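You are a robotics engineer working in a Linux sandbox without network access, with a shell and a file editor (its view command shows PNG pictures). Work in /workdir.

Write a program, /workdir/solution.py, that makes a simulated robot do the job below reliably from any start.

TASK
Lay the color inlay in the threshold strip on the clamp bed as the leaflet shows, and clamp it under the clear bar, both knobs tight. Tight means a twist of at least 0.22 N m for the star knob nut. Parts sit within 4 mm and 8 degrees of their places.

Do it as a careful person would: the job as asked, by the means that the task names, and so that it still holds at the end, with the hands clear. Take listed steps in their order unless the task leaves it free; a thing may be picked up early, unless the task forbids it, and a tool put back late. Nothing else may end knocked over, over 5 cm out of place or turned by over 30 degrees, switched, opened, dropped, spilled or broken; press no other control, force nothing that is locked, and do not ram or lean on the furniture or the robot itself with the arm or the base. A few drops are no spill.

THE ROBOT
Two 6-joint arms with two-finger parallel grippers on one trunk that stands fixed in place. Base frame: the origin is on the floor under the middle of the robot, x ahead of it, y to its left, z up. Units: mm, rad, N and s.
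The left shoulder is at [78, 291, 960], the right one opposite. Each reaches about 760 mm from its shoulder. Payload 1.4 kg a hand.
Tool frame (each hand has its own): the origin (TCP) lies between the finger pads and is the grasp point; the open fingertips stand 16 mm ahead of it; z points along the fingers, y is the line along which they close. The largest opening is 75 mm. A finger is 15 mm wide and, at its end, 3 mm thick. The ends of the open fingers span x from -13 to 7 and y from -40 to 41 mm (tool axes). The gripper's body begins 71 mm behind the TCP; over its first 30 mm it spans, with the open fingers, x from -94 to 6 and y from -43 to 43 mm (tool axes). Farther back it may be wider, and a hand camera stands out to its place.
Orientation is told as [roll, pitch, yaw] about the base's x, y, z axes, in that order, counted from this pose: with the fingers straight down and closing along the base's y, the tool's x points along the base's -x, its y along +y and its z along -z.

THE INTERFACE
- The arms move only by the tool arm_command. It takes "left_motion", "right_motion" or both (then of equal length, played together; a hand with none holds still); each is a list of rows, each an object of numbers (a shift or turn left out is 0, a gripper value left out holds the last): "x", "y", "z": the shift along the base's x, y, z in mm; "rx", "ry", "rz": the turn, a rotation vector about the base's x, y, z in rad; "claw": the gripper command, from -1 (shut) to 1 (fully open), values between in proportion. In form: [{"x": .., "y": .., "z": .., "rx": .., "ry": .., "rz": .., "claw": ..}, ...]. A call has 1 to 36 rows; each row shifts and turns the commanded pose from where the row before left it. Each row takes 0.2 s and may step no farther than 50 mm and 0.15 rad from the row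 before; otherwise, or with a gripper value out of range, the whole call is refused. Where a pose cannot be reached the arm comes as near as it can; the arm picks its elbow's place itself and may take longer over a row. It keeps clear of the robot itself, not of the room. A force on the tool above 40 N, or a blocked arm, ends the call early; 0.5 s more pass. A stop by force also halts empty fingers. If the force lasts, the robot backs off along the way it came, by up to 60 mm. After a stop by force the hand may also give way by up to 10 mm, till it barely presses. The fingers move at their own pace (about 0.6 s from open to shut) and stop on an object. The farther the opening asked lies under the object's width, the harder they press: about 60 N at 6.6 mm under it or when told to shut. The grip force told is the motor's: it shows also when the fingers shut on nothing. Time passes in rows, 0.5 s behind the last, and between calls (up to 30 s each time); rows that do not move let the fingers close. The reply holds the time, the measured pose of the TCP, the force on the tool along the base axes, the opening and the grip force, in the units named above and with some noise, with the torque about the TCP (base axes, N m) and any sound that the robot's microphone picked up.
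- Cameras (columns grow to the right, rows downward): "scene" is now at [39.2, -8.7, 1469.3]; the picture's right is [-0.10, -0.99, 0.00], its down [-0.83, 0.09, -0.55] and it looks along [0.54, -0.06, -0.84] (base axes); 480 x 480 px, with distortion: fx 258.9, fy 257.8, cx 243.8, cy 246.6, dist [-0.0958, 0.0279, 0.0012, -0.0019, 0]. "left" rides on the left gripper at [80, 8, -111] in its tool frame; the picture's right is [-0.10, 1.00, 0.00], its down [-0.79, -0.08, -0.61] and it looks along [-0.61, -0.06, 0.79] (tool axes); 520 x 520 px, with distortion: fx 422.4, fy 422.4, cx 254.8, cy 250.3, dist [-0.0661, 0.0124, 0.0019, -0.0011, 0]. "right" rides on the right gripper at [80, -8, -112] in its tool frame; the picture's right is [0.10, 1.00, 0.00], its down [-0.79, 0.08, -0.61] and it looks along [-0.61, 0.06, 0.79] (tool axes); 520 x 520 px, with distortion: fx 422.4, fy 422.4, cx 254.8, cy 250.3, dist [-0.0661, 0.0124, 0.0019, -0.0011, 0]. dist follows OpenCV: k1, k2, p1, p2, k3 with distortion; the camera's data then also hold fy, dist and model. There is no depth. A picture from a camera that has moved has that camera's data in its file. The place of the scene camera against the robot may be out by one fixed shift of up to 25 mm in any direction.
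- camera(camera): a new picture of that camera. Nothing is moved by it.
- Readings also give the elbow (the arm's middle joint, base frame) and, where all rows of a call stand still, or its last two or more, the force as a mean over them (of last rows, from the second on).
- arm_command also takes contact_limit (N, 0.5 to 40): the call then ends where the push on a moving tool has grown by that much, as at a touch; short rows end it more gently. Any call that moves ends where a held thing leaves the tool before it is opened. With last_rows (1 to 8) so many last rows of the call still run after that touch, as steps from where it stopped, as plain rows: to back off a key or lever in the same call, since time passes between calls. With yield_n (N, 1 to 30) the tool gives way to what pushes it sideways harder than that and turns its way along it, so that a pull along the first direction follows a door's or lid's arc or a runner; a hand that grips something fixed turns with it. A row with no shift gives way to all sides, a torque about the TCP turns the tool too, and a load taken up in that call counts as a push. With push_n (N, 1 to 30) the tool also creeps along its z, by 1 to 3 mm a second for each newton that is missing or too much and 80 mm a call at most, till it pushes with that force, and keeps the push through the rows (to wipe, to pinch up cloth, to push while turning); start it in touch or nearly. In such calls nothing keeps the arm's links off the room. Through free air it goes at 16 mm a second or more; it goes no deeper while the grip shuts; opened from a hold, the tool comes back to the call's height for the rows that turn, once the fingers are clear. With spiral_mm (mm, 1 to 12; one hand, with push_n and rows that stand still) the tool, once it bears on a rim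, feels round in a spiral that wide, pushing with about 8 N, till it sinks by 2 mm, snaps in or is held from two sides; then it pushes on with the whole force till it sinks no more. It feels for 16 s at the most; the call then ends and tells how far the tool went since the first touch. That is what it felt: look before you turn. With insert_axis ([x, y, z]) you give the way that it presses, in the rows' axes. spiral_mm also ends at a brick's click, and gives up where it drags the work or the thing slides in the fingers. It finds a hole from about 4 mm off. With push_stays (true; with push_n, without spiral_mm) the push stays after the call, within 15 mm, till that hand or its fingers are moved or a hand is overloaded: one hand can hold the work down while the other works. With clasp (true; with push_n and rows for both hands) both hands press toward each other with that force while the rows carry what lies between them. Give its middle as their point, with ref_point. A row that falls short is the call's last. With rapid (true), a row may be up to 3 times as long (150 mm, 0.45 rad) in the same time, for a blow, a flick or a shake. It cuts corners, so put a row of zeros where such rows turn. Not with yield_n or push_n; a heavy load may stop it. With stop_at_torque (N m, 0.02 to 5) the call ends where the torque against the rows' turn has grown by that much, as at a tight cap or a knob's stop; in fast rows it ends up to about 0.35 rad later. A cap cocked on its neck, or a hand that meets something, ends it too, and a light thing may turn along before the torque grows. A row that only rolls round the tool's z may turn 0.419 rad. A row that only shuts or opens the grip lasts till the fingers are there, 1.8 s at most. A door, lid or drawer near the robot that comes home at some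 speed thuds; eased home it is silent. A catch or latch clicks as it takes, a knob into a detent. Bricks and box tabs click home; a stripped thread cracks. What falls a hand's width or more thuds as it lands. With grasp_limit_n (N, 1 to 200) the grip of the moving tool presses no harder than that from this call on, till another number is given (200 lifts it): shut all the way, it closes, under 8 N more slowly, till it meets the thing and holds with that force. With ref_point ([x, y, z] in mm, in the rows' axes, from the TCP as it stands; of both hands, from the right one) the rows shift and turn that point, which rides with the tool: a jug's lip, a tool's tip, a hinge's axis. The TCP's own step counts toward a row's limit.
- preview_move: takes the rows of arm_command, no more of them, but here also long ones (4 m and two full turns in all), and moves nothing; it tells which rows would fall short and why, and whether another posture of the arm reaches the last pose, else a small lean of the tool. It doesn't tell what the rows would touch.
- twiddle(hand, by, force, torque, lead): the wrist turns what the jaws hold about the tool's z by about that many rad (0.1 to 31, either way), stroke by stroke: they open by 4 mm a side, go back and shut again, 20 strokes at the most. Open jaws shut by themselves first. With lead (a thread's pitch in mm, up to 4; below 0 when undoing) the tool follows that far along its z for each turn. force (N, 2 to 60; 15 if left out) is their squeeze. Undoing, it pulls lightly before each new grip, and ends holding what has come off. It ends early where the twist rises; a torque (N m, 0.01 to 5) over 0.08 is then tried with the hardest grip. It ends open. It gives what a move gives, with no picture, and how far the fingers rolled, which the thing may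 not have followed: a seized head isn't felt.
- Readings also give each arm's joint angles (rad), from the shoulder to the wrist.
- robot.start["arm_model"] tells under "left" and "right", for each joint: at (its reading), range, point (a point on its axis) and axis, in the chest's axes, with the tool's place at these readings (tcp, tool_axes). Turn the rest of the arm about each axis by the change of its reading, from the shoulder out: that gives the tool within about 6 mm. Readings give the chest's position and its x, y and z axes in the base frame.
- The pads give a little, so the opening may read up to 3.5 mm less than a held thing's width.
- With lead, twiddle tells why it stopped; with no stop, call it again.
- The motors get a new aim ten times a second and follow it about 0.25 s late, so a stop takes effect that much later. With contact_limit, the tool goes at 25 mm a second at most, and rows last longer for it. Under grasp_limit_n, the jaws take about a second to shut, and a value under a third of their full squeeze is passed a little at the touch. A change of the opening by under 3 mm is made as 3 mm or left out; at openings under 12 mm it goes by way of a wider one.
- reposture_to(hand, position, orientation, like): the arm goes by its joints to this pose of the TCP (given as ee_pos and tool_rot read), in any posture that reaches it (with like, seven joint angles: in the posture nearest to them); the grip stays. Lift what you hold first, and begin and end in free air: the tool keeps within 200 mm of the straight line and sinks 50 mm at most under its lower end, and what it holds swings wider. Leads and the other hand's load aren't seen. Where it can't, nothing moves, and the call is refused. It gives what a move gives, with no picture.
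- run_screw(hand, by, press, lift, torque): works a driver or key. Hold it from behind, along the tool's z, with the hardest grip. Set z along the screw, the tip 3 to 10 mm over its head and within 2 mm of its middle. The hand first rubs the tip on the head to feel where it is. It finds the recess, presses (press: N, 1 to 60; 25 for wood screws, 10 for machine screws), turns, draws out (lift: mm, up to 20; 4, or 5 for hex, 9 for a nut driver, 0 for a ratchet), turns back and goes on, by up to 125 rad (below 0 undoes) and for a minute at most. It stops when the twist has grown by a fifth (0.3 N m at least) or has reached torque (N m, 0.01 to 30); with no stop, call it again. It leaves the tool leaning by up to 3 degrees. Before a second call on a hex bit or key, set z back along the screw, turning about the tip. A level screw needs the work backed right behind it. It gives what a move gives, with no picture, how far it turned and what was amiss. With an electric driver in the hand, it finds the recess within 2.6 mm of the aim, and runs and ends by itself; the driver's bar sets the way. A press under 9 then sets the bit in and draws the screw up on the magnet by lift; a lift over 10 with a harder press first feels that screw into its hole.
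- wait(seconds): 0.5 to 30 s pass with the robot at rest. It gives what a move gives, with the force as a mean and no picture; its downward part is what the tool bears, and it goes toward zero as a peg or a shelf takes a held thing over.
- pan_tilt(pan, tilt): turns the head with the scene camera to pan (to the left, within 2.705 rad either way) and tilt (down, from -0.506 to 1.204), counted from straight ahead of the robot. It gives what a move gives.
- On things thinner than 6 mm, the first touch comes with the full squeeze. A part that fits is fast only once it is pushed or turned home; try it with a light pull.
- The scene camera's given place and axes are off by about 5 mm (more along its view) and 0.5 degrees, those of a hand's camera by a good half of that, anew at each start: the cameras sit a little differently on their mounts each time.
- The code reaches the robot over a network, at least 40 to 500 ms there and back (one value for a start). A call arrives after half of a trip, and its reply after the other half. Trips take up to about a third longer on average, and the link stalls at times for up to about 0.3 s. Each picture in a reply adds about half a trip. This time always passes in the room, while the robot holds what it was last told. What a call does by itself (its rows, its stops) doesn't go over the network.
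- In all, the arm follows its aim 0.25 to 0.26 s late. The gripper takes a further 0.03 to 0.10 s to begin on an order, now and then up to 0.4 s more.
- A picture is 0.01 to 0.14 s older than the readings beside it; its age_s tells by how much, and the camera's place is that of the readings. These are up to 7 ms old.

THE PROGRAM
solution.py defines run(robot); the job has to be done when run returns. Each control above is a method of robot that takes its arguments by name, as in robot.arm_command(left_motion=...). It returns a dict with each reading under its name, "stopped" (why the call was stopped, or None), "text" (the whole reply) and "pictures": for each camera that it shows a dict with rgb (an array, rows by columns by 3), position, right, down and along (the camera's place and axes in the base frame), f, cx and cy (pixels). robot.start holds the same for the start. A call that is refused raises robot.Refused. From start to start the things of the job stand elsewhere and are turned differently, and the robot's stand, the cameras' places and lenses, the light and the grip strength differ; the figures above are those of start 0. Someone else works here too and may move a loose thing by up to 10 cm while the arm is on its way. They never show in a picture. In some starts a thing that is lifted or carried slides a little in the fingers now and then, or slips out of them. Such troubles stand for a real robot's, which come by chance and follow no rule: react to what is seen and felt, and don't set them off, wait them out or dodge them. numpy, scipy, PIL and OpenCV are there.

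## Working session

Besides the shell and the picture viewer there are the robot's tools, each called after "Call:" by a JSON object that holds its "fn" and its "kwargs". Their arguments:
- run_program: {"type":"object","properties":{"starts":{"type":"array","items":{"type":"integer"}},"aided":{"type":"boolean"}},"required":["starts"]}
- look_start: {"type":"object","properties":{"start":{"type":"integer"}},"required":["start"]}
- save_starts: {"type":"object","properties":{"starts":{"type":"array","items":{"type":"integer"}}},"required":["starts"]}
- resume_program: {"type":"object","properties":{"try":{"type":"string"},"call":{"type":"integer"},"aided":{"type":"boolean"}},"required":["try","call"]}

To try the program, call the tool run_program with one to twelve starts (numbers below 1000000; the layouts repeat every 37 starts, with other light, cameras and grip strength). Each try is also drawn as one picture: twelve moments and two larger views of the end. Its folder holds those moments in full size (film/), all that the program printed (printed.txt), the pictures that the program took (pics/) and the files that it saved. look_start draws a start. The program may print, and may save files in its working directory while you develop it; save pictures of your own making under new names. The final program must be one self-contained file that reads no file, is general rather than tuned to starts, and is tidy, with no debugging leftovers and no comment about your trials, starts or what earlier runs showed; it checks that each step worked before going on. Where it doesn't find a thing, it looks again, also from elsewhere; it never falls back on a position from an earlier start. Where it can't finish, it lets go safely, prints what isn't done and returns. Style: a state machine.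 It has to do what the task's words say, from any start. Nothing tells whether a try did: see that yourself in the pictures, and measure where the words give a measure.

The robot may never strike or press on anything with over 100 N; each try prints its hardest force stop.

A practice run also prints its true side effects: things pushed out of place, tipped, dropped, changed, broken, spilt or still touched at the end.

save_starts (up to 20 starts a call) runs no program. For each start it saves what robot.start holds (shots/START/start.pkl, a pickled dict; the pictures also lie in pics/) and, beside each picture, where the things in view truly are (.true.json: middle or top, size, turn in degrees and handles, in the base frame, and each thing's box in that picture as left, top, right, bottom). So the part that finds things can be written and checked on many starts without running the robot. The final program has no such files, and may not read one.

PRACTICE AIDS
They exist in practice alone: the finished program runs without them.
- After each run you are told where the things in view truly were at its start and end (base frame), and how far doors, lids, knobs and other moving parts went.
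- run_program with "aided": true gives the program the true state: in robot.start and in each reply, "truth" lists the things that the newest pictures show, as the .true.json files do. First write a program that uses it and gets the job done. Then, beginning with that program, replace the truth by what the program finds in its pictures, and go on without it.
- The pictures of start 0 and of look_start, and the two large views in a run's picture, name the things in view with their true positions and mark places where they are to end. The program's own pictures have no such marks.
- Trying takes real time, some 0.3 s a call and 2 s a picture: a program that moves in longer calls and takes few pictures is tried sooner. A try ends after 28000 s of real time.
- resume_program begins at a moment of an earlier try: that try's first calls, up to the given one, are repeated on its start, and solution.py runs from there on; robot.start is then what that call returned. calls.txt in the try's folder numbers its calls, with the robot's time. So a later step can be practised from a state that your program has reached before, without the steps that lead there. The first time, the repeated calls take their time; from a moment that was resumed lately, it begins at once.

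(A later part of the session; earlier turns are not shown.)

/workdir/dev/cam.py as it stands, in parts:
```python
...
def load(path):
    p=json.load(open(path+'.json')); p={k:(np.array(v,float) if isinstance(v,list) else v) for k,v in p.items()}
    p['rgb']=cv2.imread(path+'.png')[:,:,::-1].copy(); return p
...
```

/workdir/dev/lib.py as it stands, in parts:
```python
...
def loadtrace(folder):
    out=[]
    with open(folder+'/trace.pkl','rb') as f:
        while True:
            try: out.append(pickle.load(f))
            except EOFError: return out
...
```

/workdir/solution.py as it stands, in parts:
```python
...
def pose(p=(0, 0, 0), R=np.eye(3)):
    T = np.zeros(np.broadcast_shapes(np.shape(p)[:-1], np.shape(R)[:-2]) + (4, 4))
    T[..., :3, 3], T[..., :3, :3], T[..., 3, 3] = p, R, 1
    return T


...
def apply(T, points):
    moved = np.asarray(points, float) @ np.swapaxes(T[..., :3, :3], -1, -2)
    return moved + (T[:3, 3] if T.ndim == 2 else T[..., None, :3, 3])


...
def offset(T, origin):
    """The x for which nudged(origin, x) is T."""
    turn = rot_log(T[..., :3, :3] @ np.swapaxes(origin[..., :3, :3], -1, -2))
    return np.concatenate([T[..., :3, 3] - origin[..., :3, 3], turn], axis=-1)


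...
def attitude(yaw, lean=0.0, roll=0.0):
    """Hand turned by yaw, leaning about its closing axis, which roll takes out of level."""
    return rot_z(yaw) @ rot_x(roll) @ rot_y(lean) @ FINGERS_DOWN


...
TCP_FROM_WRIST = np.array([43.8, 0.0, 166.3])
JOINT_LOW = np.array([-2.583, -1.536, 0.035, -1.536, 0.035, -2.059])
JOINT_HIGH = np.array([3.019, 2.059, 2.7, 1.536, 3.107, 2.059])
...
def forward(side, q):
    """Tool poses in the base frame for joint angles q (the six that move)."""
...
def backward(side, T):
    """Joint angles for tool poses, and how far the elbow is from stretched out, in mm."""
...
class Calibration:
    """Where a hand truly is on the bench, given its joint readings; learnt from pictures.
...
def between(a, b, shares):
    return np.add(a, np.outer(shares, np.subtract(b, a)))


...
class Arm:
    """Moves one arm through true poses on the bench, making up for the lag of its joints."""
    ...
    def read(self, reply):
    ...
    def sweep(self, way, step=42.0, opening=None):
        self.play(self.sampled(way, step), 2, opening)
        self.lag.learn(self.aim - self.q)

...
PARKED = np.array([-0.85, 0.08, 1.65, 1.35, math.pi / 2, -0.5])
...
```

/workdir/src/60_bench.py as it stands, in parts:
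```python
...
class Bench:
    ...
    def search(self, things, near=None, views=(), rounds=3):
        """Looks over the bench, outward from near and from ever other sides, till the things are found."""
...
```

```bash
cd /workdir && cat src/85_screw.py; grep -v '^     move' runs/044_start84/dbg.txt | sed -n '/STATE TIGHTEN/,$p' | grep -v '^look\|press \[' | cut -c1-150 | awk 'NR>=1' | grep -n '' | sed -n '20,110p'
```

```text
class Screw:
    """A knob on its stud, turned stroke by stroke by the hand that reaches round it best.

    FIRM is the twist asked for plus the arm's own friction and a margin. The grip is light enough to
    slip over the star before a twist could turn the whole board.
    """

    OPENING, GRIP = 52.0, 24
    RISING, SNUG, FIRM = 0.2, 0.22, 0.45
    FEEL, SPIN, WRIST_GIVE = math.radians(30), math.radians(140), 1000 / STIFFNESS[-1]
    NEARLY_DOWN, ALL_BUT_DOWN, LOWEST = STUD_TOP - 4.8, STUD_TOP - 6.0, STUD_TOP - 11.0

    def __init__(self, bench, knob):
        self.bench, self.knob = bench, knob
        yaws, ways = degrees(0, 350, 10), []
        for arm in bench.arms:
            poses = np.swapaxes([self.hand(yaws, lean) for lean in range(len(LEANS))], 0, 1)
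            cost = np.maximum(posture_cost(arm, poses), posture_cost(arm, shifted(poses, HOVER * UP)))
            cost += room_cost(clearance(poses, hand_points(arm, self.OPENING), bench.obstacles([knob])), 3)
            for steps, slowness in ((14, 0.0), (8, 1.5)):
                worst, swing = worst_within(cost, steps) + slowness, steps * yaws[1] / 2
                yaw, lean = np.unravel_index(worst.argmin(), worst.shape)
                ways.append((worst.min(), arm, lean, yaws[yaw] - swing, swing))
        cost, self.arm, self.lean, self.middle, self.swing = min(ways, key=lambda way: way[0])
        log("screw", self.arm.name, cost, np.degrees(LEANS[self.lean]), np.degrees(self.middle), np.degrees(self.swing))  #dbg
        if not np.isfinite(cost):
            raise Setback("no hand reaches round the knob")
        self.yaw = self.middle

    @property
    def level(self):
        return self.knob.T[2, 3]

    def hand(self, yaw, lean=None):
        lean = self.lean if lean is None else lean
        return pose(self.knob.T[:3, 3] + HUB_HEIGHT * UP, rot_z(yaw)) @ pose(-FINGER_ENDS[lean], attitude(0, LEANS[lean]))

    def flat(self, sense):
        """The yaw at which the pads lie on the star's flats with most room to turn, clockwise for a sense of 1."""
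        first = self.middle + sense * self.swing
        return first - sense * (sense * (first - heading(self.knob.T)) % KNOB.period)

    def swing_to(self, yaw, force=(0, 0, 0), pace=0.125, **options):
        self.arm.follow(self.hand(np.linspace(self.yaw, yaw, 2 + int(abs(yaw - self.yaw) / pace))), force, 2, **options)
        self.yaw = yaw

    def grip(self):
        self.arm.set_opening(0, self.GRIP)
        if not 31 < self.arm.opening < 41:
            self.knob.forget()
            raise Setback("the knob is not on its stud")

    def twist(self, angle, **options):
        """Turns the knob clockwise by up to the angle, with a new grip if need be. Returns how far, and if it was stopped."""
        arm, sense, stopped = self.arm, np.sign(angle), False
        if sense * (self.yaw - self.middle) < 0.04 - self.swing:
            arm.relax(self.OPENING)
            self.swing_to(self.flat(sense))
            arm.lag.learn(arm.aim - arm.q)
            if distance(arm.tool, self.hand(self.yaw))[0] > 2.5:
                arm.settle(self.hand(self.yaw), 2.5)
            self.grip()
        angle = sense * min(abs(angle), sense * (self.yaw - self.middle) + self.swing)
        try:
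            self.swing_to(self.yaw - angle, -0.5 * UP, **options)
        except Stopped:
            angle, stopped = -offset(arm.tool, self.hand(self.yaw))[5], True
            self.yaw -= angle
        self.knob.T = screwed(self.knob.T, angle)
        log("  twist", self.level, np.degrees(self.yaw), show(offset(arm.tool, self.hand(self.yaw))), arm.moment[2], arm.opening)  #dbg
        return angle, stopped

    def turn_down(self, level, torque, back=0.0):
        """Turns the knob till it is down to the level or has borne the torque twice running, and then back by an angle.

        It is spun while it is high up, then turned slowly, and once it resists it is only nudged on.
        Returns whether it has borne the torque.
        """
        bench, arm, self.yaw = self.bench, self.arm, self.flat(1)
        bench.use(arm)
        bench.travel(arm, shifted(self.hand(self.yaw), HOVER * UP), self.OPENING)
        bench.look(arm)
        arm.settle(shifted(self.hand(self.yaw), 14 * UP), 1.5)
        arm.settle(self.hand(self.yaw), 2.5)
        self.grip()
        borne, resists = 0, True
        for _ in range(300):
            if resists:
                _, stopped = self.twist(self.WRIST_GIVE * np.clip(torque + 0.12 - arm.moment[2], 0.1, 0.45))
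            elif self.level > self.ALL_BUT_DOWN:
                _, stopped = self.twist(self.SPIN)
            else:
                _, stopped = self.twist(self.FEEL, pace=0.018, stop_at_torque=self.RISING)
            borne, resists = (borne + 1) * (arm.moment[2] > torque), stopped or arm.moment[2] > self.RISING
            if borne == 2 or self.level < level:
                break
        while back > 0.01:
            turned, stopped = self.twist(-back)
            back = 0 if stopped else back + turned
        arm.relax(self.OPENING)
        arm.move(shifted(self.hand(self.yaw), 2 * HOVER * UP))
        return borne == 2
20:  twist 56.6 -60.0 [-1.2 -0.9  0.9  0.4 -0.   0.6] 0.02 34.3
21:  twist 56.39 -60.0 [-1.1 -0.9 -0.6  0.3 -0.1  0.6] 0.05 34.3
22:  twist 56.19 -60.0 [-0.9 -1.5 -2.1  0.1  0.2  0.3] 0.09 34.3
23:  twist 55.98 -60.0 [-1.2 -0.6  0.6  0.1  0.1  0.9] 0.03 34.3
24:  twist 55.77 -60.0 [-1.4 -0.2 -1.1  0.4  0.1  1. ] 0.02 34.3
25:  twist 55.56 -60.0 [-0.3 -2.5 -2.  -0.1 -0.6  0.8] 0.05 34.3
26:  twist 55.35 -60.0 [-1.   0.9 -0.4  0.7  0.2  0.7] 0.06 34.3
27:  twist 59.88 12.73 [-0.1 -1.4 -2.9 -0.2  0.2  0.2] 0.06 34.3
28:  twist 59.73 -30.0 [-0.7 -1.3 -3.5  0.3  0.2  0.2] 0.05 34.3
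29:  twist 59.52 -30.0 [-0.3 -1.8 -0.9  0.   0.2  0.2] 0.01 34.3
30:  twist 59.31 -30.0 [-1.6 -0.9 -0.9  0.5  0.8  0.6] 0.03 34.3
31:  twist 59.1 -30.0 [-0.1 -1.5 -1.4  0.1  0.6  0.2] 0.0 34.3
32:  twist 58.89 -30.0 [ 0.1 -2.  -0.6  0.   0.5  0.5] 0.05 34.3
33:  twist 58.69 -30.0 [-1.2 -0.7 -1.7  0.4  0.4 -0.2] 0.03 34.3
34:  twist 58.48 -30.0 [-1.8 -1.8 -1.9  0.3  0.8  0.4] 0.0 34.3
35:  twist 58.27 -30.0 [-0.7 -1.2 -1.4  0.2  0.7 -0. ] 0.01 34.3
36:  twist 58.06 -30.0 [-0.3 -1.6  0.7  0.1  0.6  0.3] 0.05 33.9
37:  twist 57.85 -30.0 [-0.1 -2.  -1.9  0.3  0.   0.1] 0.03 34.3
38:  twist 57.64 -30.0 [ 0.  -1.7  1.  -0.   0.4 -0. ] 0.05 33.9
39:  twist 57.44 -30.0 [-0.9 -1.5 -2.1  0.5  0.3  0.3] 0.03 34.3
40:  twist 57.23 -30.0 [ 0.2 -1.8 -2.3  0.2  0.1  0.1] 0.06 34.3
41:  twist 57.02 -30.0 [-0.3 -1.4 -2.9  0.3  0.5  0.4] 0.04 34.3
42:  twist 56.81 -30.0 [-0.4 -1.9 -0.9  0.4  0.3  0.5] 0.07 34.3
43:  twist 56.6 -30.0 [-1.2 -0.9 -3.4  0.6  0.8  0.4] 0.03 34.3
44:  twist 56.39 -30.0 [-1.6 -0.7 -3.6  0.5  0.6  0.1] 0.07 34.3
45:  twist 56.19 -30.0 [-1.2 -1.3 -2.1  0.3  0.2  0.3] 0.02 34.3
46:  twist 55.98 -30.0 [ 0.3 -1.9 -0.7  0.5  0.3  0.3] 0.06 34.3
47:  twist 55.77 -30.0 [-0.1 -1.5 -0.1  0.4  0.4  0.4] 0.03 34.3
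48:  twist 55.56 -30.0 [-1.8 -1.2 -1.   0.3  0.2  0.5] 0.06 34.3
49:  twist 55.35 -30.0 [-1.6 -0.9 -1.4  0.5  0.5 -0.1] 0.04 34.3
50:  twist 55.14 -30.0 [-1.4 -1.  -3.5  0.4  0.9  0.3] 0.04 34.3
51:  twist 54.94 -30.0 [ 0.8 -2.6  0.3 -0.  -0.1  0.2] 0.03 33.9
52:  twist 54.73 -30.0 [-2.3 -0.8 -1.9  0.6  1.  -0.1] -0.05 34.3
53:  twist 54.52 -30.0 [-0.5 -1.9 -0.8  0.3  0.3  0. ] -0.02 34.3
54:  twist 54.31 -30.0 [ 0.5 -2.3  0.3  0.2  0.1  0.6] 0.01 33.9
55:  twist 54.1 -30.0 [-1.6 -2.  -1.4  0.5  1.   0.4] 0.04 34.3
56:  twist 54.0 -0.0 [-0.5 -1.5  0.1 -0.  -0.   0.7] 0.05 34.3
57:  twist 53.89 -30.0 [-1.3 -1.2 -0.2 -0.  -0.1 -0. ] 0.02 34.3
58:  twist 53.79 -0.0 [-0.9 -1.6 -0.4  0.1 -0.1  0.2] 0.07 34.3
59:  twist 53.69 -30.0 [-1.3 -1.1 -0.9  0.1  0.1  0. ] 0.02 34.3
60:  twist 53.58 0.0 [-0.5 -1.7 -1.5  0.2  0.8  0.2] 0.08 34.3
61:  twist 53.48 -30.0 [-1.1 -1.  -2.   0.4  0.6  0.1] 0.05 34.3
62:  twist 53.37 0.0 [-0.6 -1.8  0.5  0.1  0.1  0.5] 0.08 34.3
63:  twist 53.27 -30.0 [-1.  -1.2  0.2  0.3  0.8 -0.2] 0.05 34.3
64:  twist 53.16 0.0 [-0.2 -1.7  2.  -0.   0.2  0.4] 0.03 33.9
65:  twist 53.06 -30.0 [-0.8 -1.3  1.3  0.1  0.8  0.7] 0.15 33.9
66:   STOPPED stopped in row 16 (right hand): the torque grew by the amount asked; the commanded pose is now the measured one
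67:  twist 53.02 19.28 [-0.7 -1.9 -0.8  0.   0.4 -0. ] -0.05 34.3
68:  twist 53.02 17.05 [-0.5 -3.7 -0.5 -0.  -0.2  2.1] 0.09 34.3
69:   STOPPED stopped in row 6 (right hand): the torque grew by the amount asked; the commanded pose is now the measured one
70:  twist 53.02 17.81 [-0.5 -3.2 -1.2  0.3 -0.4  0. ] 0.01 34.3
71:  twist 53.01 15.92 [-0.6 -4.3 -0.5 -0.  -0.5  1.7] 0.09 34.3
72:   STOPPED stopped in row 4 (right hand): the torque grew by the amount asked; the commanded pose is now the measured one
73:  twist 53.02 17.51 [-0.7 -3.1 -1.2  0.2 -0.4  0. ] -0.03 34.3
74:  twist 53.01 15.39 [-0.7 -4.3 -0.5  0.  -0.2  2.1] 0.07 34.3
75:   STOPPED stopped in row 4 (right hand): the torque grew by the amount asked; the commanded pose is now the measured one
76:  twist 53.02 17.33 [-0.9 -3.3 -1.1  0.1 -0.1  0. ] -0.02 34.3
77:  twist 53.01 15.27 [-0.7 -4.3 -0.5  0.1 -0.4  2.1] 0.05 34.3
78:   STOPPED stopped in row 4 (right hand): the torque grew by the amount asked; the commanded pose is now the measured one
79:  twist 53.02 17.1 [-0.6 -3.2 -1.2  0.2 -0.5  0. ] -0.03 34.3
80:  twist 53.01 14.98 [-0.6 -4.2  0.   0.2 -0.4  2. ] 0.1 34.3
81:   STOPPED stopped in row 4 (right hand): the torque grew by the amount asked; the commanded pose is now the measured one
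82:  twist 53.01 16.83 [-0.6 -3.5 -1.1  0.2 -0.4  0. ] -0.05 34.3
83:  twist 53.01 14.59 [-0.5 -4.6 -0.5  0.  -0.6  2. ] 0.04 34.3
84:   STOPPED stopped in row 4 (right hand): the torque grew by the amount asked; the commanded pose is now the measured one
85:  twist 53.01 16.72 [-0.4 -3.8 -1.1  0.1 -0.6  0. ] -0.01 34.3
86:  twist 53.01 14.72 [-0.8 -4.5 -0.6  0.1 -0.3  2. ] 0.07 34.3
87:   STOPPED stopped in row 4 (right hand): the torque grew by the amount asked; the commanded pose is now the measured one
88:  twist 53.01 16.35 [-1.  -3.5 -1.1  0.3 -0.2  0. ] -0.04 34.3
89:  twist 53.01 14.17 [-0.9 -4.8 -0.7  0.1 -0.3  2. ] 0.09 34.3
90:   STOPPED stopped in row 4 (right hand): the torque grew by the amount asked; the commanded pose is now the measured one
91:  twist 53.01 15.94 [-0.7 -3.6 -1.1  0.3 -0.3  0. ] -0.04 34.3
92:  twist 53.0 13.77 [-0.9 -4.8 -0.5  0.1 -0.3  1.9] 0.13 34.3
93:   STOPPED stopped in row 4 (right hand): the torque grew by the amount asked; the commanded pose is now the measured one
94:  twist 53.01 15.61 [-0.9 -2.9 -0.8  0.2 -0.4  0. ] -0.02 34.3
95:  twist 53.0 13.55 [-1.  -4.3 -0.   0.1 -0.3  1.9] 0.16 34.3
96:   STOPPED stopped in row 4 (right hand): the torque grew by the amount asked; the commanded pose is now the measured one
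97:  twist 53.01 15.24 [-0.9 -3.2 -1.2  0.3 -0.4  0. ] -0.01 34.3
98:  twist 53.0 13.23 [-0.9 -4.4 -0.5  0.1 -0.3  1.8] 0.08 34.3
99:   STOPPED stopped in row 4 (right hand): the torque grew by the amount asked; the commanded pose is now the measured one
100:  twist 53.01 14.9 [-0.8 -3.4 -1.1  0.3 -0.1  0. ] -0.07 34.3
101:  twist 53.0 12.55 [-0.7 -4.4 -0.4  0.1 -0.3  2.2] 0.06 34.3
102:   STOPPED stopped in row 4 (right hand): the torque grew by the amount asked; the commanded pose is now the measured one
103:  twist 53.01 14.75 [-1.1 -3.4 -1.2  0.2 -0.2  0. ] -0.05 34.3
104:  twist 53.0 12.52 [-0.8 -4.4 -0.5  0.1 -0.2  2. ] 0.1 34.3
105:   STOPPED stopped in row 4 (right hand): the torque grew by the amount asked; the commanded pose is now the measured one
106:  twist 53.01 14.37 [-0.9 -3.5 -1.2  0.2 -0.2  0. ] -0.03 34.3
107:  twist 53.0 12.25 [-0.8 -4.5 -0.5  0.1 -0.5  2. ] 0.09 34.3
108:   STOPPED stopped in row 4 (right hand): the torque grew by the amount asked; the commanded pose is now the measured one
109:  twist 53.01 14.35 [-1.1 -3.  -1.2  0.2 -0.3  0. ] -0.03 34.3
110:  twist 53.0 12.23 [-1.1 -4.2 -0.5  0.1 -0.4  2. ] 0.09 34.3
```

```bash
cd /workdir && grep -v '^     move' runs/044_start84/dbg.txt | sed -n '/STATE TIGHTEN/,$p' | grep -v '^look\|press \[' | sed 's/STOPPED stopped in/STOP/; s/: the torque.*//' | cut -c1-90 | sed -n '111,190p'; echo; grep -B7 -A4 -m2 'SETBACK something' runs/044_start84/dbg.txt | cut -c1-150; echo;  grep -B9 -A1 -m1 'SETBACK something' runs/044_start74/dbg.txt | cut -c1-150
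```

```text
   STOP row 4 (right hand)
  twist 53.0 14.04 [-0.9 -3.3 -1.   0.3 -0.5  0. ] 0.0 34.3
  twist 53.0 12.09 [-0.9 -4.3 -0.5  0.  -0.1  1.8] 0.14 34.3
   STOP row 4 (right hand)
  twist 53.0 13.9 [-1.  -3.3 -1.1  0.2 -0.2  0. ] -0.01 34.3
  twist 53.0 11.9 [-0.9 -4.3 -0.4  0.1 -0.2  1.9] 0.09 34.3
   STOP row 4 (right hand)
  twist 53.0 13.69 [-1.1 -3.4 -0.9  0.3 -0.2  0. ] -0.04 34.3
  twist 53.0 11.51 [-1.  -4.5 -0.6  0.1 -0.3  2. ] 0.09 34.3
   STOP row 4 (right hand)
  twist 53.0 13.44 [-1.2 -3.6 -1.1  0.2 -0.3  0. ] 0.01 34.3
  twist 53.0 11.55 [-1.1 -4.4 -0.5  0.1 -0.1  1.8] 0.09 34.3
   STOP row 6 (right hand)
  twist 53.0 12.4 [-1.  -3.7 -1.   0.2 -0.1  0. ] -0.02 34.3
  twist 52.99 10.34 [-1.  -4.8 -0.5  0.1 -0.3  2. ] 0.1 34.3
   STOP row 4 (right hand)
  twist 53.0 12.18 [-1.1 -3.9 -0.9  0.1 -0.3  0. ] -0.02 34.3
  twist 52.99 10.12 [-1.2 -4.8 -0.3  0.  -0.4  1.9] 0.13 34.3
   STOP row 5 (right hand)
  twist 53.0 11.9 [-1.1 -3.6 -1.   0.1 -0.2  0. ] 0.01 34.3
  twist 52.99 10.01 [-1.3 -4.5 -0.5  0.  -0.4  1.8] 0.05 34.3
   STOP row 5 (right hand)
  twist 53.0 11.6 [-1.3 -3.5 -1.   0.2 -0.2  0. ] -0.01 34.3
  twist 52.99 9.6 [-1.1 -4.7 -0.5 -0.  -0.2  2. ] 0.04 34.3
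   STOP row 4 (right hand)
  twist 53.0 11.49 [-1.3 -3.6 -1.   0.1 -0.2  0. ] -0.03 34.3
  twist 52.99 9.37 [-1.2 -4.6 -0.6  0.  -0.1  1.9] 0.13 34.3
   STOP row 4 (right hand)
  twist 52.99 10.98 [-1.4 -3.4 -1.   0.1 -0.1  0. ] -0.05 34.3
  twist 52.99 8.74 [-1.3 -4.5 -0.3 -0.  -0.1  2. ] 0.14 34.3
   STOP row 5 (right hand)
  twist 52.99 10.11 [-1.4 -3.6 -1.2  0.2 -0.1  0. ] 0.01 34.3
  twist 52.98 8.22 [-1.4 -4.8 -0.4  0.  -0.2  1.7] 0.11 34.3
   STOP row 5 (right hand)
  twist 52.99 9.42 [-1.3 -3.9 -0.9  0.2 -0.1  0. ] -0.02 34.3
  twist 52.98 7.36 [-1.2 -4.7 -0.5  0.1 -0.1  1.9] 0.12 34.3
   STOP row 4 (right hand)
  twist 52.99 9.02 [-1.5 -3.6 -0.8  0.2 -0.2  0. ] 0.0 34.3
  twist 52.98 7.07 [-1.4 -4.8 -0.4 -0.   0.   1.8] 0.06 34.3
   STOP row 5 (right hand)
  twist 52.99 8.34 [-1.4 -3.7 -0.9  0.1  0.   0. ] 0.0 34.3
  twist 52.98 6.39 [-1.6 -4.8 -0.4  0.  -0.1  1.9] 0.1 34.3
   STOP row 4 (right hand)
  twist 52.98 8.05 [-1.6 -3.7 -0.9  0.1  0.   0. ] -0.02 34.3
  twist 52.98 5.99 [-1.3 -4.7 -0.5  0.1 -0.2  2. ] 0.1 34.3
   STOP row 4 (right hand)
  twist 52.98 7.6 [-1.4 -3.8 -1.   0.1 -0.1  0. ] 0.02 34.3
  twist 52.98 5.76 [-1.5 -4.5 -0.5  0.1 -0.1  1.8] 0.08 34.3
   STOP row 4 (right hand)
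  twist 52.98 7.42 [-1.6 -3.6 -1.   0.2  0.1  0. ] 0.01 34.3
  twist 52.98 5.53 [-1.6 -4.7 -0.3  0.   0.   1.7] 0.12 34.3
   STOP row 5 (right hand)
  twist 52.98 6.67 [-1.4 -3.8 -1.1  0.3 -0.1  0. ] -0.02 34.3
  twist 52.97 4.61 [-1.6 -4.8 -0.2  0.2 -0.2  2.1] 0.14 34.3
   STOP row 5 (right hand)
  twist 52.98 6.09 [-1.5 -3.8 -0.8  0.3  0.1  0. ] 0.01 34.3
  twist 52.97 4.2 [-1.6 -4.8 -0.4  0.2 -0.1  1.7] 0.12 34.3
   STOP row 6 (right hand)
  twist 52.97 4.6 [-1.9 -2.6 -1.   0.  -0.1  0. ] -0.02 34.3
  twist 52.97 2.54 [-1.8 -4.3 -0.6 -0.1 -0.2  1.9] 0.09 34.3
   STOP row 5 (right hand)
  twist 52.97 4.23 [-1.7 -3.4 -0.8 -0.  -0.1  0. ] -0.04 34.3
  twist 52.96 2.06 [-1.9 -4.3 -0.4 -0.1 -0.2  2.1] 0.18 34.3
   STOP row 8 (right hand)
  twist 52.96 1.47 [-1.9 -3.6 -1.1  0.2  0.2 -0. ] 0.04 34.3
  twist 52.96 -0.25 [-1.9 -4.6 -0.6  0.1  0.1  1.6] 0.12 34.3
   STOP row 4 (right hand)
  twist 52.96 1.3 [-2.  -3.8 -1.1  0.1  0.1  0. ] 0.0 34.3
  twist 52.95 -0.65 [-2.  -4.6 -0.2  0.1 -0.   1.9] 0.17 34.3
   STOP row 4 (right hand)
  twist 52.96 1.08 [-2.2 -3.8 -1.   0.2  0.1  0. ] -0.02 34.3
  twist 52.95 -0.99 [-2.  -4.7 -0.5  0.1  0.1  2. ] 0.14 34.3
   STOP row 6 (right hand)
  twist 52.96 -0.26 [-2.  -3.9 -0.6  0.1  0.7  0. ] 0.0 34.3
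  twist 52.95 -2.2 [-2.2 -4.8 -0.3  0.2  0.2  2. ] 0.21 34.3
  twist 52.95 -2.95 [-2.1 -5.  -0.   0.2  0.2  2.6] 0.25 34.3
  twist 52.94 -3.52 [-2.1 -5.1 -0.1  0.2  0.2  3.1] 0.27 34.3
  twist 53.13 50.0 [-1.6 -3.1 -0.8  1.3  0.   0.5] -0.08 34.3
  twist 53.34 50.0 [ 0.8  0.7 -0.7 -0.5 -0.3 -0.2] -0.02 34.3
  twist 53.36 -3.52 [ 0.3 -0.7  2.1 -0.4 -0.2 -0.6] -0.03 33.9

look 100 right (0.97, 253) at [ 2.3 -0.7 95.4] moved [ 0.3 -0.4  0.1 -0.1  0.2 -0.1]
plan blue piece right 8.34 y90 l-54 r0 [-0.6  4.1 49.9] 41.6
     move [ 1.6  0.   3.6 -0.3 -0.2 -0.4] sag [ 2.2 -6.1  6.4 -2.4 -5.9 -7. ] [1.2 8.1 2.3 2.7 1.8 1.6]
     move [ 2.6 -0.7 10.1 -0.2 -0.5 -0.5] sag [  4.    0.3  12.8 -10.  -10.  -10.1] [0.9 8.3 2.4 2.9 1.9 1.6]
     move [ 2.4 -0.1  9.3 -0.2 -0.4 -0.5] sag [  3.6   5.3  17.8 -15.2 -13.7 -13.8] [1.  8.4 2.6 3.  2.  1.8]
     move [ 2.4 -0.3  9.  -0.2 -0.4 -0.5] sag [  3.7   9.8  22.3 -20.  -17.  -16.7] [1.  8.6 2.7 3.2 2.1 1.9]
     move [ 2.3 -0.   8.8 -0.2 -0.6 -0.5] sag [  3.1  16.1  22.1 -20.3 -20.7 -20. ] [1.  8.9 2.7 3.2 2.3 2. ]
SETBACK something is in the way of the right hand
STATE RECOVER ('blue piece', 1) call 523 t=1206 cpu=68 rss=227
     move [ 1.5 -0.   0.3  0.  -0.1 -0.3] sag [  1.9   0.7  -0.8   8.   -5.6 -10. ] [0.9 8.9 2.7 3.3 2.2 1.9]
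STATE CHOOSE ('blue piece', 1) call 530 t=1217 cpu=68 rss=227
STATE ADJUST ('blue piece', 1) call 530 t=1217 cpu=68 rss=227
--
look 101 right (0.95, 244) at [-0.6  3.  97.9] moved [ 0.6 -0.5  0.2  0.1  0.1 -0.1]
plan blue piece right 8.32 y90 l-54 r0 [-0.6  4.1 49.9] 41.6
     move [ 0.1 -0.6  3.8 -0.3  0.5 -0.2] sag [  1.    6.5  -9.2   4.1  -5.5 -10.2] [ 0.9 10.2  2.7  3.2  2.1  1.9]
     move [ 1.5 -0.5  9.5 -0.1  0.3 -0.6] sag [  1.5   9.6   1.8  -8.5  -7.3 -15.8] [ 1.  10.5  3.5  4.1  2.3  2.3]
     move [ 2.1 -0.5  9.2 -0.  -0.1 -0.7] sag [  2.   14.5   6.1 -13.1  -9.2 -21.1] [ 1.1 10.8  3.8  4.4  2.4  2.6]
     move [ 2.4 -0.9  8.1 -0.5 -0.4 -0.7] sag [  1.3  19.8   8.1 -16.1 -14.7 -24.9] [ 1.  11.1  3.9  4.6  2.8  2.9]
     move [ 2.3 -1.2  7.7 -0.6  0.1 -0.7] sag [  1.3  20.9  18.2 -26.3 -19.6 -28.8] [ 1.  11.2  4.5  5.2  3.   3.1]
SETBACK something is in the way of the right hand
STATE RECOVER ('blue piece', 1) call 537 t=1230 cpu=69 rss=227
     move [ 1.7  0.8 -0.4 -0.   0.2  0.1] sag [  1.3 -25.4  49.2 -28.5  -1.6  -1.2] [ 1.  11.4  4.2  5.   3.   3.1]
STATE CHOOSE ('blue piece', 1) call 544 t=1241 cpu=69 rss=227
STATE ADJUST ('blue piece', 1) call 544 t=1241 cpu=69 rss=227

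look 15 right (0.92, 54) at [-153.   -61.8   68.2] moved [-2.2  0.5  3.4  0.1 -0.1  0.1]
  way 0 1.0 114 0.19 [-149.7  -63.     0.3] 0.04
  way 2 0.46 148 4.18 [-147.8  -62.3   10.9] 33.37
plan strip right 1.44 y-96 l36 r0 [-149.6  -61.9   23.7] 68.0
     move [-1.7 -0.1 -4.1 -0.   1.2  0. ] sag [-1.4 -2.3 -5.7 -7.8 -0.3 -3.6] [1.1 8.1 9.1 1.9 4.6 3.7]
     move [ 1.6  0.2 -0.2 -0.  -0.2  0.1] sag [-1.7 -3.8 -2.7 -7.7 -0.6 -3.3] [1.1 7.8 9.2 1.9 4.5 3.7]
     move [ 1.3  0.1  1.9  0.1 -0.3  0. ] sag [-1.  -2.1 -1.8 -7.9  0.3 -3.2] [1.1 7.2 9.2 1.8 4.3 3.7]
     move [-1.6 -0.5 -0.6 -0.2 -0.1  0. ] sag [-1.2 -0.9 -5.  -5.9 -0.9 -3.1] [1.1 7.5 9.1 2.  3.8 3.7]
     move [ 6.1  0.4  3.9  0.1 -1.  -0. ] sag [-0.8  0.1  1.3 -5.6 -1.  -3.3] [1.2 7.7 6.  2.2 3.8 3.6]
SETBACK something is in the way of the right hand
STATE RECOVER ('strip', 0) call 39 t=109 cpu=20 rss=227
```

```bash
cd /workdir && cat > /tmp/probe.py <<'EOF'

def run(robot):
    import pickle, re
    rng=np.random.default_rng(int(abs(robot.start["right_ee_pos"][1])*10)); out=[]
    for name,side in (("right",1),("left",-1)):
        arm=Arm(robot,name); arm.model=Calibration(side,np.eye(4)); start=arm.q
        arm.sweep(lambda shares: between(start, PARKED, shares))
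    for name,side in (("right",1),("left",-1)):
        arm=Arm(robot,name); r=robot.wait(seconds=0.5); arm.read(r); n=0
        while n<110:
            p=np.array([rng.uniform(190,360),-side*rng.uniform(-120,330),rng.uniform(765,900)])
            T=pose(p,attitude(rng.uniform(-np.pi,np.pi),np.radians(rng.uniform(-54,48)),np.radians(rng.uniform(-45,45))))
            q,spare=backward(side,T)
            if spare<5 or np.any(q<JOINT_LOW+0.06) or np.any(q>JOINT_HIGH-0.06): continue
            w=apply(T,-TCP_FROM_WRIST)
            if np.hypot(w[0],w[1])>330: continue
            n+=1
            qs=between(arm.q,q,np.r_[0,np.linspace(0.1,0.6,6),np.linspace(0.65,1,15)]); P=forward(side,qs)
            rows=[dict(zip(("x","y","z","rx","ry","rz"),map(float,s))) for s in offset(P[1:],P[:-1])]
            try: t=robot.preview_move(**{name+"_motion":rows})["text"]
            except robot.Refused as e: t="REFUSED "+str(e)
            out.append((side,qs,t))
    pickle.dump(out,open("probe.pkl","wb"))
EOF
cat src/*.py dev/debug.py /tmp/probe.py > solution.py
```

```text
(no output)
```

Call:
{"fn": "run_program", "kwargs": {"starts": [0,1,2], "aided": true}}

```text
start 0: the program ran to its end; ended at 57 s after 224 calls; force stops 0; side effects: none; picture: runs/045_start0/film.png
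truly, at the start (base frame, mm): grooved threshold strip middle [418.0, -133.0, 758.0], turned 84.0 degrees; blue inlay piece middle [563.0, 237.0, 758.0], turned 37.0 degrees; blue inlay piece middle [561.0, -391.0, 758.0], turned -163.0 degrees; brown inlay piece middle [637.0, -390.0, 758.0], turned -166.0 degrees; brown inlay piece middle [374.0, -341.0, 750.0], turned 48.0 degrees; green inlay piece middle [467.0, -441.0, 758.0], turned 116.0 degrees; green inlay piece middle [408.0, 228.0, 758.0], turned -170.0 degrees; pink inlay piece middle [644.0, 197.0, 758.0], turned -41.0 degrees; pink inlay piece middle [418.0, 326.0, 758.0], turned 1.0 degrees; black inlay piece middle [481.0, 302.0, 758.0], turned -128.0 degrees; black inlay piece middle [498.0, -344.0, 758.0], turned -97.0 degrees; clear pressure bar middle [721.0, -102.0, 755.0], turned 106.0 degrees; star knob nut middle [433.0, 172.0, 763.0], turned -160.0 degrees; star knob nut middle [601.0, -285.0, 763.0], turned -172.0 degrees; inlay parts board middle [547.0, -70.0, 746.0], turned -90.0 degrees; inlay clamp bed middle [567.0, -70.0, 782.0], turned -90.0 degrees
truly, at the end (base frame, mm): grooved threshold strip middle [418.0, -133.0, 758.0], turned 84.0 degrees; blue inlay piece middle [563.0, 237.0, 758.0], turned 37.0 degrees; blue inlay piece middle [561.0, -391.0, 758.0], turned -163.0 degrees; brown inlay piece middle [637.0, -390.0, 758.0], turned -166.0 degrees; brown inlay piece middle [374.0, -341.0, 750.0], turned 48.0 degrees; green inlay piece middle [467.0, -441.0, 758.0], turned 116.0 degrees; green inlay piece middle [408.0, 228.0, 758.0], turned -170.0 degrees; pink inlay piece middle [644.0, 197.0, 758.0], turned -41.0 degrees; pink inlay piece middle [418.0, 326.0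, 758.0], turned 1.0 degrees; black inlay piece middle [481.0, 302.0, 758.0], turned -128.0 degrees; black inlay piece middle [498.0, -344.0, 758.0], turned -97.0 degrees; clear pressure bar middle [721.0, -102.0, 755.0], turned 106.0 degrees; star knob nut middle [433.0, 172.0, 763.0], turned -160.0 degrees; star knob nut middle [601.0, -285.0, 763.0], turned -172.0 degrees

start 1: the program ran to its end; ended at 23 s after 224 calls; force stops 0; side effects: none; picture: runs/045_start1/film.png
truly, at the start (base frame, mm): grooved threshold strip middle [402.0, -20.0, 758.0], turned -90.0 degrees; blue inlay piece middle [387.0, 210.0, 758.0], turned -80.0 degrees; blue inlay piece middle [432.0, -434.0, 746.0], turned -71.0 degrees; brown inlay piece middle [360.0, -247.0, 758.0], turned -89.0 degrees; brown inlay piece middle [599.0, -347.0, 758.0], turned 49.0 degrees; green inlay piece middle [342.0, -468.0, 746.0], turned 159.0 degrees; green inlay piece middle [375.0, 334.0, 758.0], turned 130.0 degrees; pink inlay piece middle [536.0, 308.0, 758.0], turned 97.0 degrees; pink inlay piece middle [533.0, 389.0, 754.0], turned 162.0 degrees; black inlay piece middle [468.0, 282.0, 758.0], turned -149.0 degrees; black inlay piece middle [524.0, -378.0, 758.0], turned 14.0 degrees; clear pressure bar middle [647.0, -54.0, 758.0], turned 96.0 degrees; star knob nut middle [575.0, 247.0, 763.0], turned -70.0 degrees; star knob nut middle [361.0, -410.0, 763.0], turned -15.0 degrees; inlay clamp bed middle [517.0, -20.0, 782.0], turned -90.0 degrees; inlay parts board middle [497.0, -20.0, 746.0], turned -90.0 degrees
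truly, at the end (base frame, mm): grooved threshold strip middle [402.0, -20.0, 758.0], turned -90.0 degrees; blue inlay piece middle [387.0, 210.0, 758.0], turned -80.0 degrees; blue inlay piece middle [432.0, -434.0, 746.0], turned -71.0 degrees; brown inlay piece middle [360.0, -247.0, 758.0], turned -89.0 degrees; brown inlay piece middle [599.0, -347.0, 758.0], turned 49.0 degrees; green inlay piece middle [342.0, -468.0, 746.0], turned 159.0 degrees; green inlay piece middle [375.0, 334.0, 758.0], turned 130.0 degrees; pink inlay piece middle [536.0, 308.0, 758.0], turned 97.0 degrees; pink inlay piece middle [533.0, 389.0, 754.0], turned 162.0 degrees; black inlay piece middle [468.0, 282.0, 758.0], turned -149.0 degrees; black inlay piece middle [524.0, -378.0, 758.0], turned 14.0 degrees; clear pressure bar middle [647.0, -54.0, 758.0], turned 96.0 degrees; star knob nut middle [575.0, 247.0, 763.0], turned -70.0 degrees; star knob nut middle [361.0, -410.0, 763.0], turned -15.0 degrees

start 2: the program ran to its end; ended at 52 s after 224 calls; force stops 0; side effects: none; picture: runs/045_start2/film.png
truly, at the start (base frame, mm): grooved threshold strip middle [412.0, 105.0, 758.0], turned -96.0 degrees; blue inlay piece middle [351.0, 319.0, 758.0], turned -73.0 degrees; blue inlay piece middle [608.0, -272.0, 758.0], turned -97.0 degrees; brown inlay piece middle [579.0, -188.0, 758.0], turned -12.0 degrees; brown inlay piece middle [497.0, -355.0, 758.0], turned 19.0 degrees; green inlay piece middle [557.0, -331.0, 758.0], turned 53.0 degrees; green inlay piece middle [466.0, 402.0, 758.0], turned 37.0 degrees; pink inlay piece middle [544.0, 420.0, 758.0], turned 175.0 degrees; pink inlay piece middle [543.0, 356.0, 758.0], turned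 -110.0 degrees; black inlay piece middle [377.0, 415.0, 758.0], turned -156.0 degrees; black inlay piece middle [334.0, -199.0, 754.0], turned 102.0 degrees; clear pressure bar middle [710.0, -48.0, 746.0], turned -90.0 degrees; star knob nut middle [422.0, 287.0, 763.0], turned -52.0 degrees; star knob nut middle [509.0, -200.0, 763.0], turned -18.0 degrees; inlay clamp bed middle [517.0, 30.0, 782.0], turned -90.0 degrees; inlay parts board middle [497.0, 30.0, 746.0], turned -90.0 degrees
truly, at the end (base frame, mm): grooved threshold strip middle [412.0, 105.0, 758.0], turned -96.0 degrees; blue inlay piece middle [351.0, 319.0, 758.0], turned -73.0 degrees; blue inlay piece middle [608.0, -272.0, 758.0], turned -97.0 degrees; brown inlay piece middle [579.0, -188.0, 758.0], turned -12.0 degrees; brown inlay piece middle [497.0, -355.0, 758.0], turned 19.0 degrees; green inlay piece middle [557.0, -331.0, 758.0], turned 53.0 degrees; green inlay piece middle [466.0, 402.0, 758.0], turned 37.0 degrees; pink inlay piece middle [544.0, 420.0, 758.0], turned 175.0 degrees; pink inlay piece middle [543.0, 356.0, 758.0], turned -110.0 degrees; black inlay piece middle [377.0, 415.0, 758.0], turned -156.0 degrees; black inlay piece middle [334.0, -199.0, 754.0], turned 102.0 degrees; clear pressure bar middle [710.0, -48.0, 746.0], turned -90.0 degrees; star knob nut middle [422.0, 287.0, 763.0], turned -52.0 degrees; star knob nut middle [509.0, -200.0, 763.0], turned -18.0 degrees; folded crew t-shirt middle [521.0, -759.0, 769.0], turned -89.0 degrees
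```

```bash
cd /workdir && cat dev/lib.py | head -20; python3 - <<'EOF'
import pickle,re,collections
out=sum((pickle.load(open(f'runs/045_start{s}/probe.pkl','rb')) for s in (0,1,2)),[])
print(len(out), sum('body' in t for _,_,t in out))
c=collections.Counter(re.sub(r'[0-9.]+','N',t)[:200] for _,_,t in out)
for t,n in c.most_common(8): print(n,repr(t))
for _,_,t in [o for o in out if 'body' in o[2]][:3]: print(repr(t[:700]))
EOF
```

```text
import glob,pickle,json,sys,time
for _f in sorted(glob.glob('/workdir/src/*.py')): exec(compile(open(_f).read(),_f,'exec'))
np.set_printoptions(precision=1,suppress=True,linewidth=170)
VIEWS=[]; QUIET=[False]
def log(*a):
    if not QUIET[0]: print(*[round(float(x), 2) if isinstance(x, (float, np.floating)) else x for x in a])
def show(x): return np.r_[x[:3], np.degrees(x[3:])]
def record(*a): pass
def trace(*a): pass
def snapshot(*a): pass
def loadtrace(folder):
    out=[]
    with open(folder+'/trace.pkl','rb') as f:
        while True:
            try: out.append(pickle.load(f))
            except EOFError: return out
def loadpic(path):
    p=json.load(open(path+'.json')); p['rgb']=cv2.imread(path+'.png')[:,:,::-1].copy(); return p
def loadviews(folder):
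    out=[]
660 171
489 'every row is in reach'
8 "right hand would fall short: row N (row N: the arm would meet the robot's body; short by N mm and N rad; no clear posture reaches the last pose from here; it does with the tool turned by [-N, N, -N] r"
8 "left hand would fall short: row N, N, N (row N: the arm would meet the robot's body; short by N mm and N rad; no clear posture reaches the last pose from here)"
6 "right hand would fall short: row N, N, N, N (row N: the arm would meet the robot's body; short by N mm and N rad; no clear posture reaches the last pose from here)"
6 "right hand would fall short: row N, N (row N: the arm would meet the robot's body; short by N mm and N rad; no clear posture reaches the last pose from here; it does with the tool turned by [-N, N, -N"
6 "right hand would fall short: row N, N, N, N, N, N (row N: the arm would meet the robot's body; short by N mm and N rad; no clear posture reaches the last pose from here; it does with the tool turned b"
6 "left hand would fall short: row N, N, N (row N: the arm would meet the robot's body; short by N mm and N rad; no clear posture reaches the last pose from here; it does with the tool turned by [-N, N, "
6 "left hand would fall short: row N (row N: the arm would meet the robot's body; short by N mm and N rad; no clear posture reaches the last pose from here; it does with the tool turned by [-N, N, -N] ra"
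"right hand would fall short: row 20, 21 (row 20: the arm would meet the robot's body; short by 13.0 mm and 0.035 rad; no clear posture reaches the last pose from here)"
"right hand would fall short: row 20, 21 (row 20: the arm would meet the robot's body; short by 22.0 mm and 0.087 rad; no clear posture reaches the last pose from here)"
"right hand would fall short: row 21 (row 21: the arm would meet the robot's body; short by 14.0 mm and 0.035 rad; no clear posture reaches the last pose from here; it does with the tool turned by [0.035, 0.227, -0.14] rad about the base axes)"
```

```bash
cd /workdir && cat > dev/body.py <<'EOF'
exec(open('/workdir/dev/lib.py').read())
import re
out=sum((pickle.load(open(f'runs/045_start{s}/probe.pkl','rb')) for s in (0,1,2)),[])
Q=[];Y=[];S=[]
for side,qs,t in out:
    m=re.search(r'fall short: row ([0-9, ]+) \(row (\d+): the arm would meet the robot',t)
    if m:
        k=int(m.group(2)); Q+= [qs[k-1],qs[k]]; Y+=[0,1]; S+=[side]*2
        if k>4: Q.append(qs[k-3]); Y.append(0); S.append(side)
    elif 'every row' in t: Q.append(qs[-1]); Y.append(0); S.append(side)
Q=np.array(Q);Y=np.array(Y);S=np.array(S)
T=np.array([forward(s,q) for s,q in zip(S,Q)])
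def pts(T,S):
    W=apply(T,[-TCP_FROM_WRIST])[:,0]; return W
W=pts(T,S); W[:,1]*=-S
if __name__=='__main__':
    print(len(Y),Y.sum())
    print('fail q range',Q[Y==1].min(0)*100,Q[Y==1].max(0)*100)
    print('fail wrist',np.percentile(W[Y==1],[0,10,50,90,100],axis=0))
    img=np.full((700,1400,3),255,np.uint8)
    for w,y,q in zip(W,Y,Q):
        c=(0,0,255) if y else (0,160,0)
        cv2.circle(img,(int(500-w[1]*1.3),int(620-w[0]*1.6)),2,c,-1)
        cv2.circle(img,(int(750+q[0]*-1*-250+450),int(650-(q[2]-1.2)*400)),2,c,-1)
    cv2.imwrite('/tmp/m.png',img)
    tr=loadtrace('runs/044_start25'); d=[x for x in tr if x['call'] in (226,230,236,240)]
    for x in d: print(x['call'],x['name'],x['q']*100,apply(forward(1,x['q']),-TCP_FROM_WRIST))
EOF
python3 dev/body.py
```

```text
1002 171
fail q range [  43.8    1.6   74.9  -98.2   69.8 -189.7] [148.2 119.2 263.2 145.8 252.5 191.1]
fail wrist [[  98.2 -180.9  845.8]
 [ 148.5  -92.4  893.2]
 [ 203.5   18.   947.4]
 [ 261.5  109.8  983.7]
 [ 292.1  214.4 1011.2]]
226 right [ 82.6  24.6 233.6  51.7 220.5 155.3] [ 241.9 -102.6  966.4]
230 right [ 82.5  26.4 232.1  54.7 221.  156.5] [ 243.2 -101.8  964.5]
236 right [ 81.9  26.  234.3  51.2 221.2 155.5] [ 242.3 -105.   961.6]
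240 right [ 82.1  22.3 230.7  59.2 221.1 155.6] [ 243.8 -102.8  977.2]
```

View /tmp/m.png

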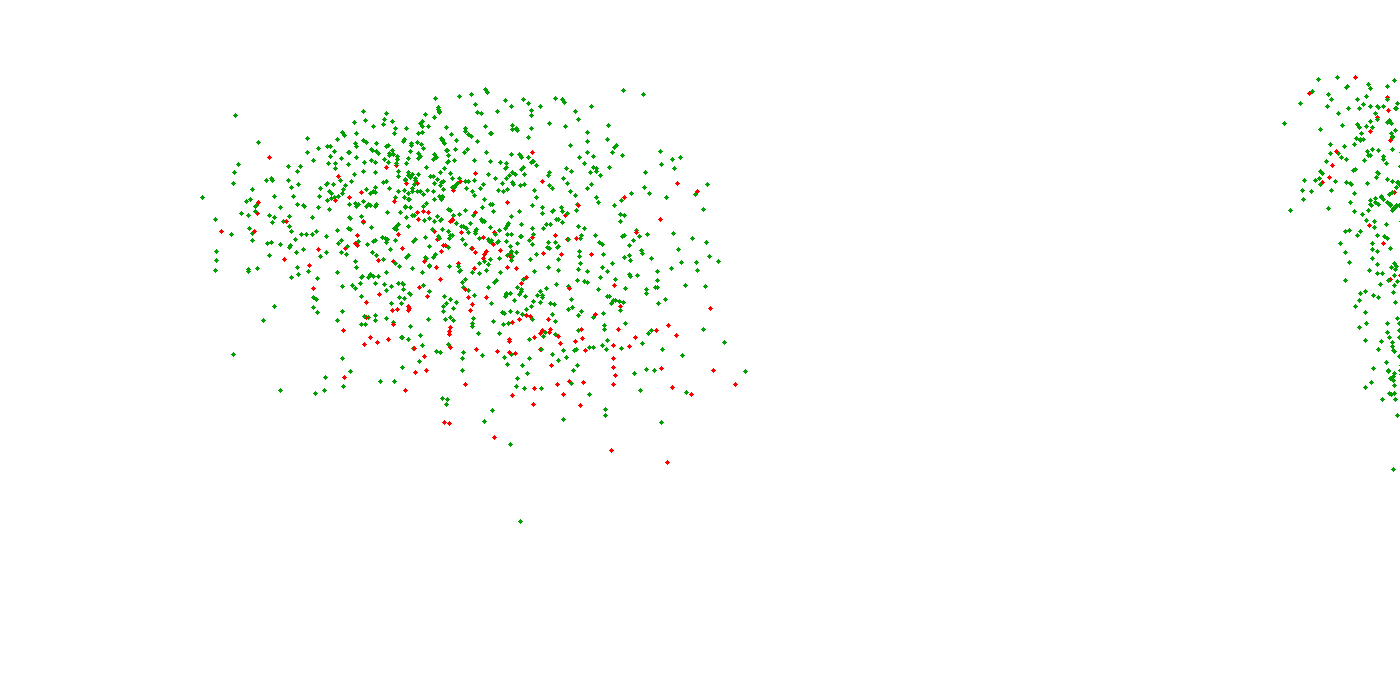

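```bash
cd /workdir && cat > /tmp/b2.py <<'EOF'
__name__='x'
exec(open('/workdir/dev/body.py').read())
cands={'cam':(80,0,-111),'camout':(100,0,-130),'tcp':(0,0,0),'wrist':-TCP_FROM_WRIST,'heel':(-94,0,-71),'back':(-44,0,-220)}
img=np.full((900,1500,3),255,np.uint8)
for k,(n,p) in enumerate(cands.items()):
    P=apply(T,[p])[:,0]; P[:,1]*=-S
    for w,y in zip(P,Y):
        cv2.circle(img,(int((k%3)*500+280-w[1]*0.8),int((k//3)*450+420-w[0]*1.0)),2,(0,0,255) if y else (0,160,0),-1)
    cv2.putText(img,n,((k%3)*500+20,(k//3)*450+30),0,0.8,(0,0,0),2); cv2.circle(img,((k%3)*500+280,(k//3)*450+420),5,(0,0,0),-1)
cv2.imwrite('/tmp/m.png',img)
EOF
python3 /tmp/b2.py
```

```text
(no output)
```

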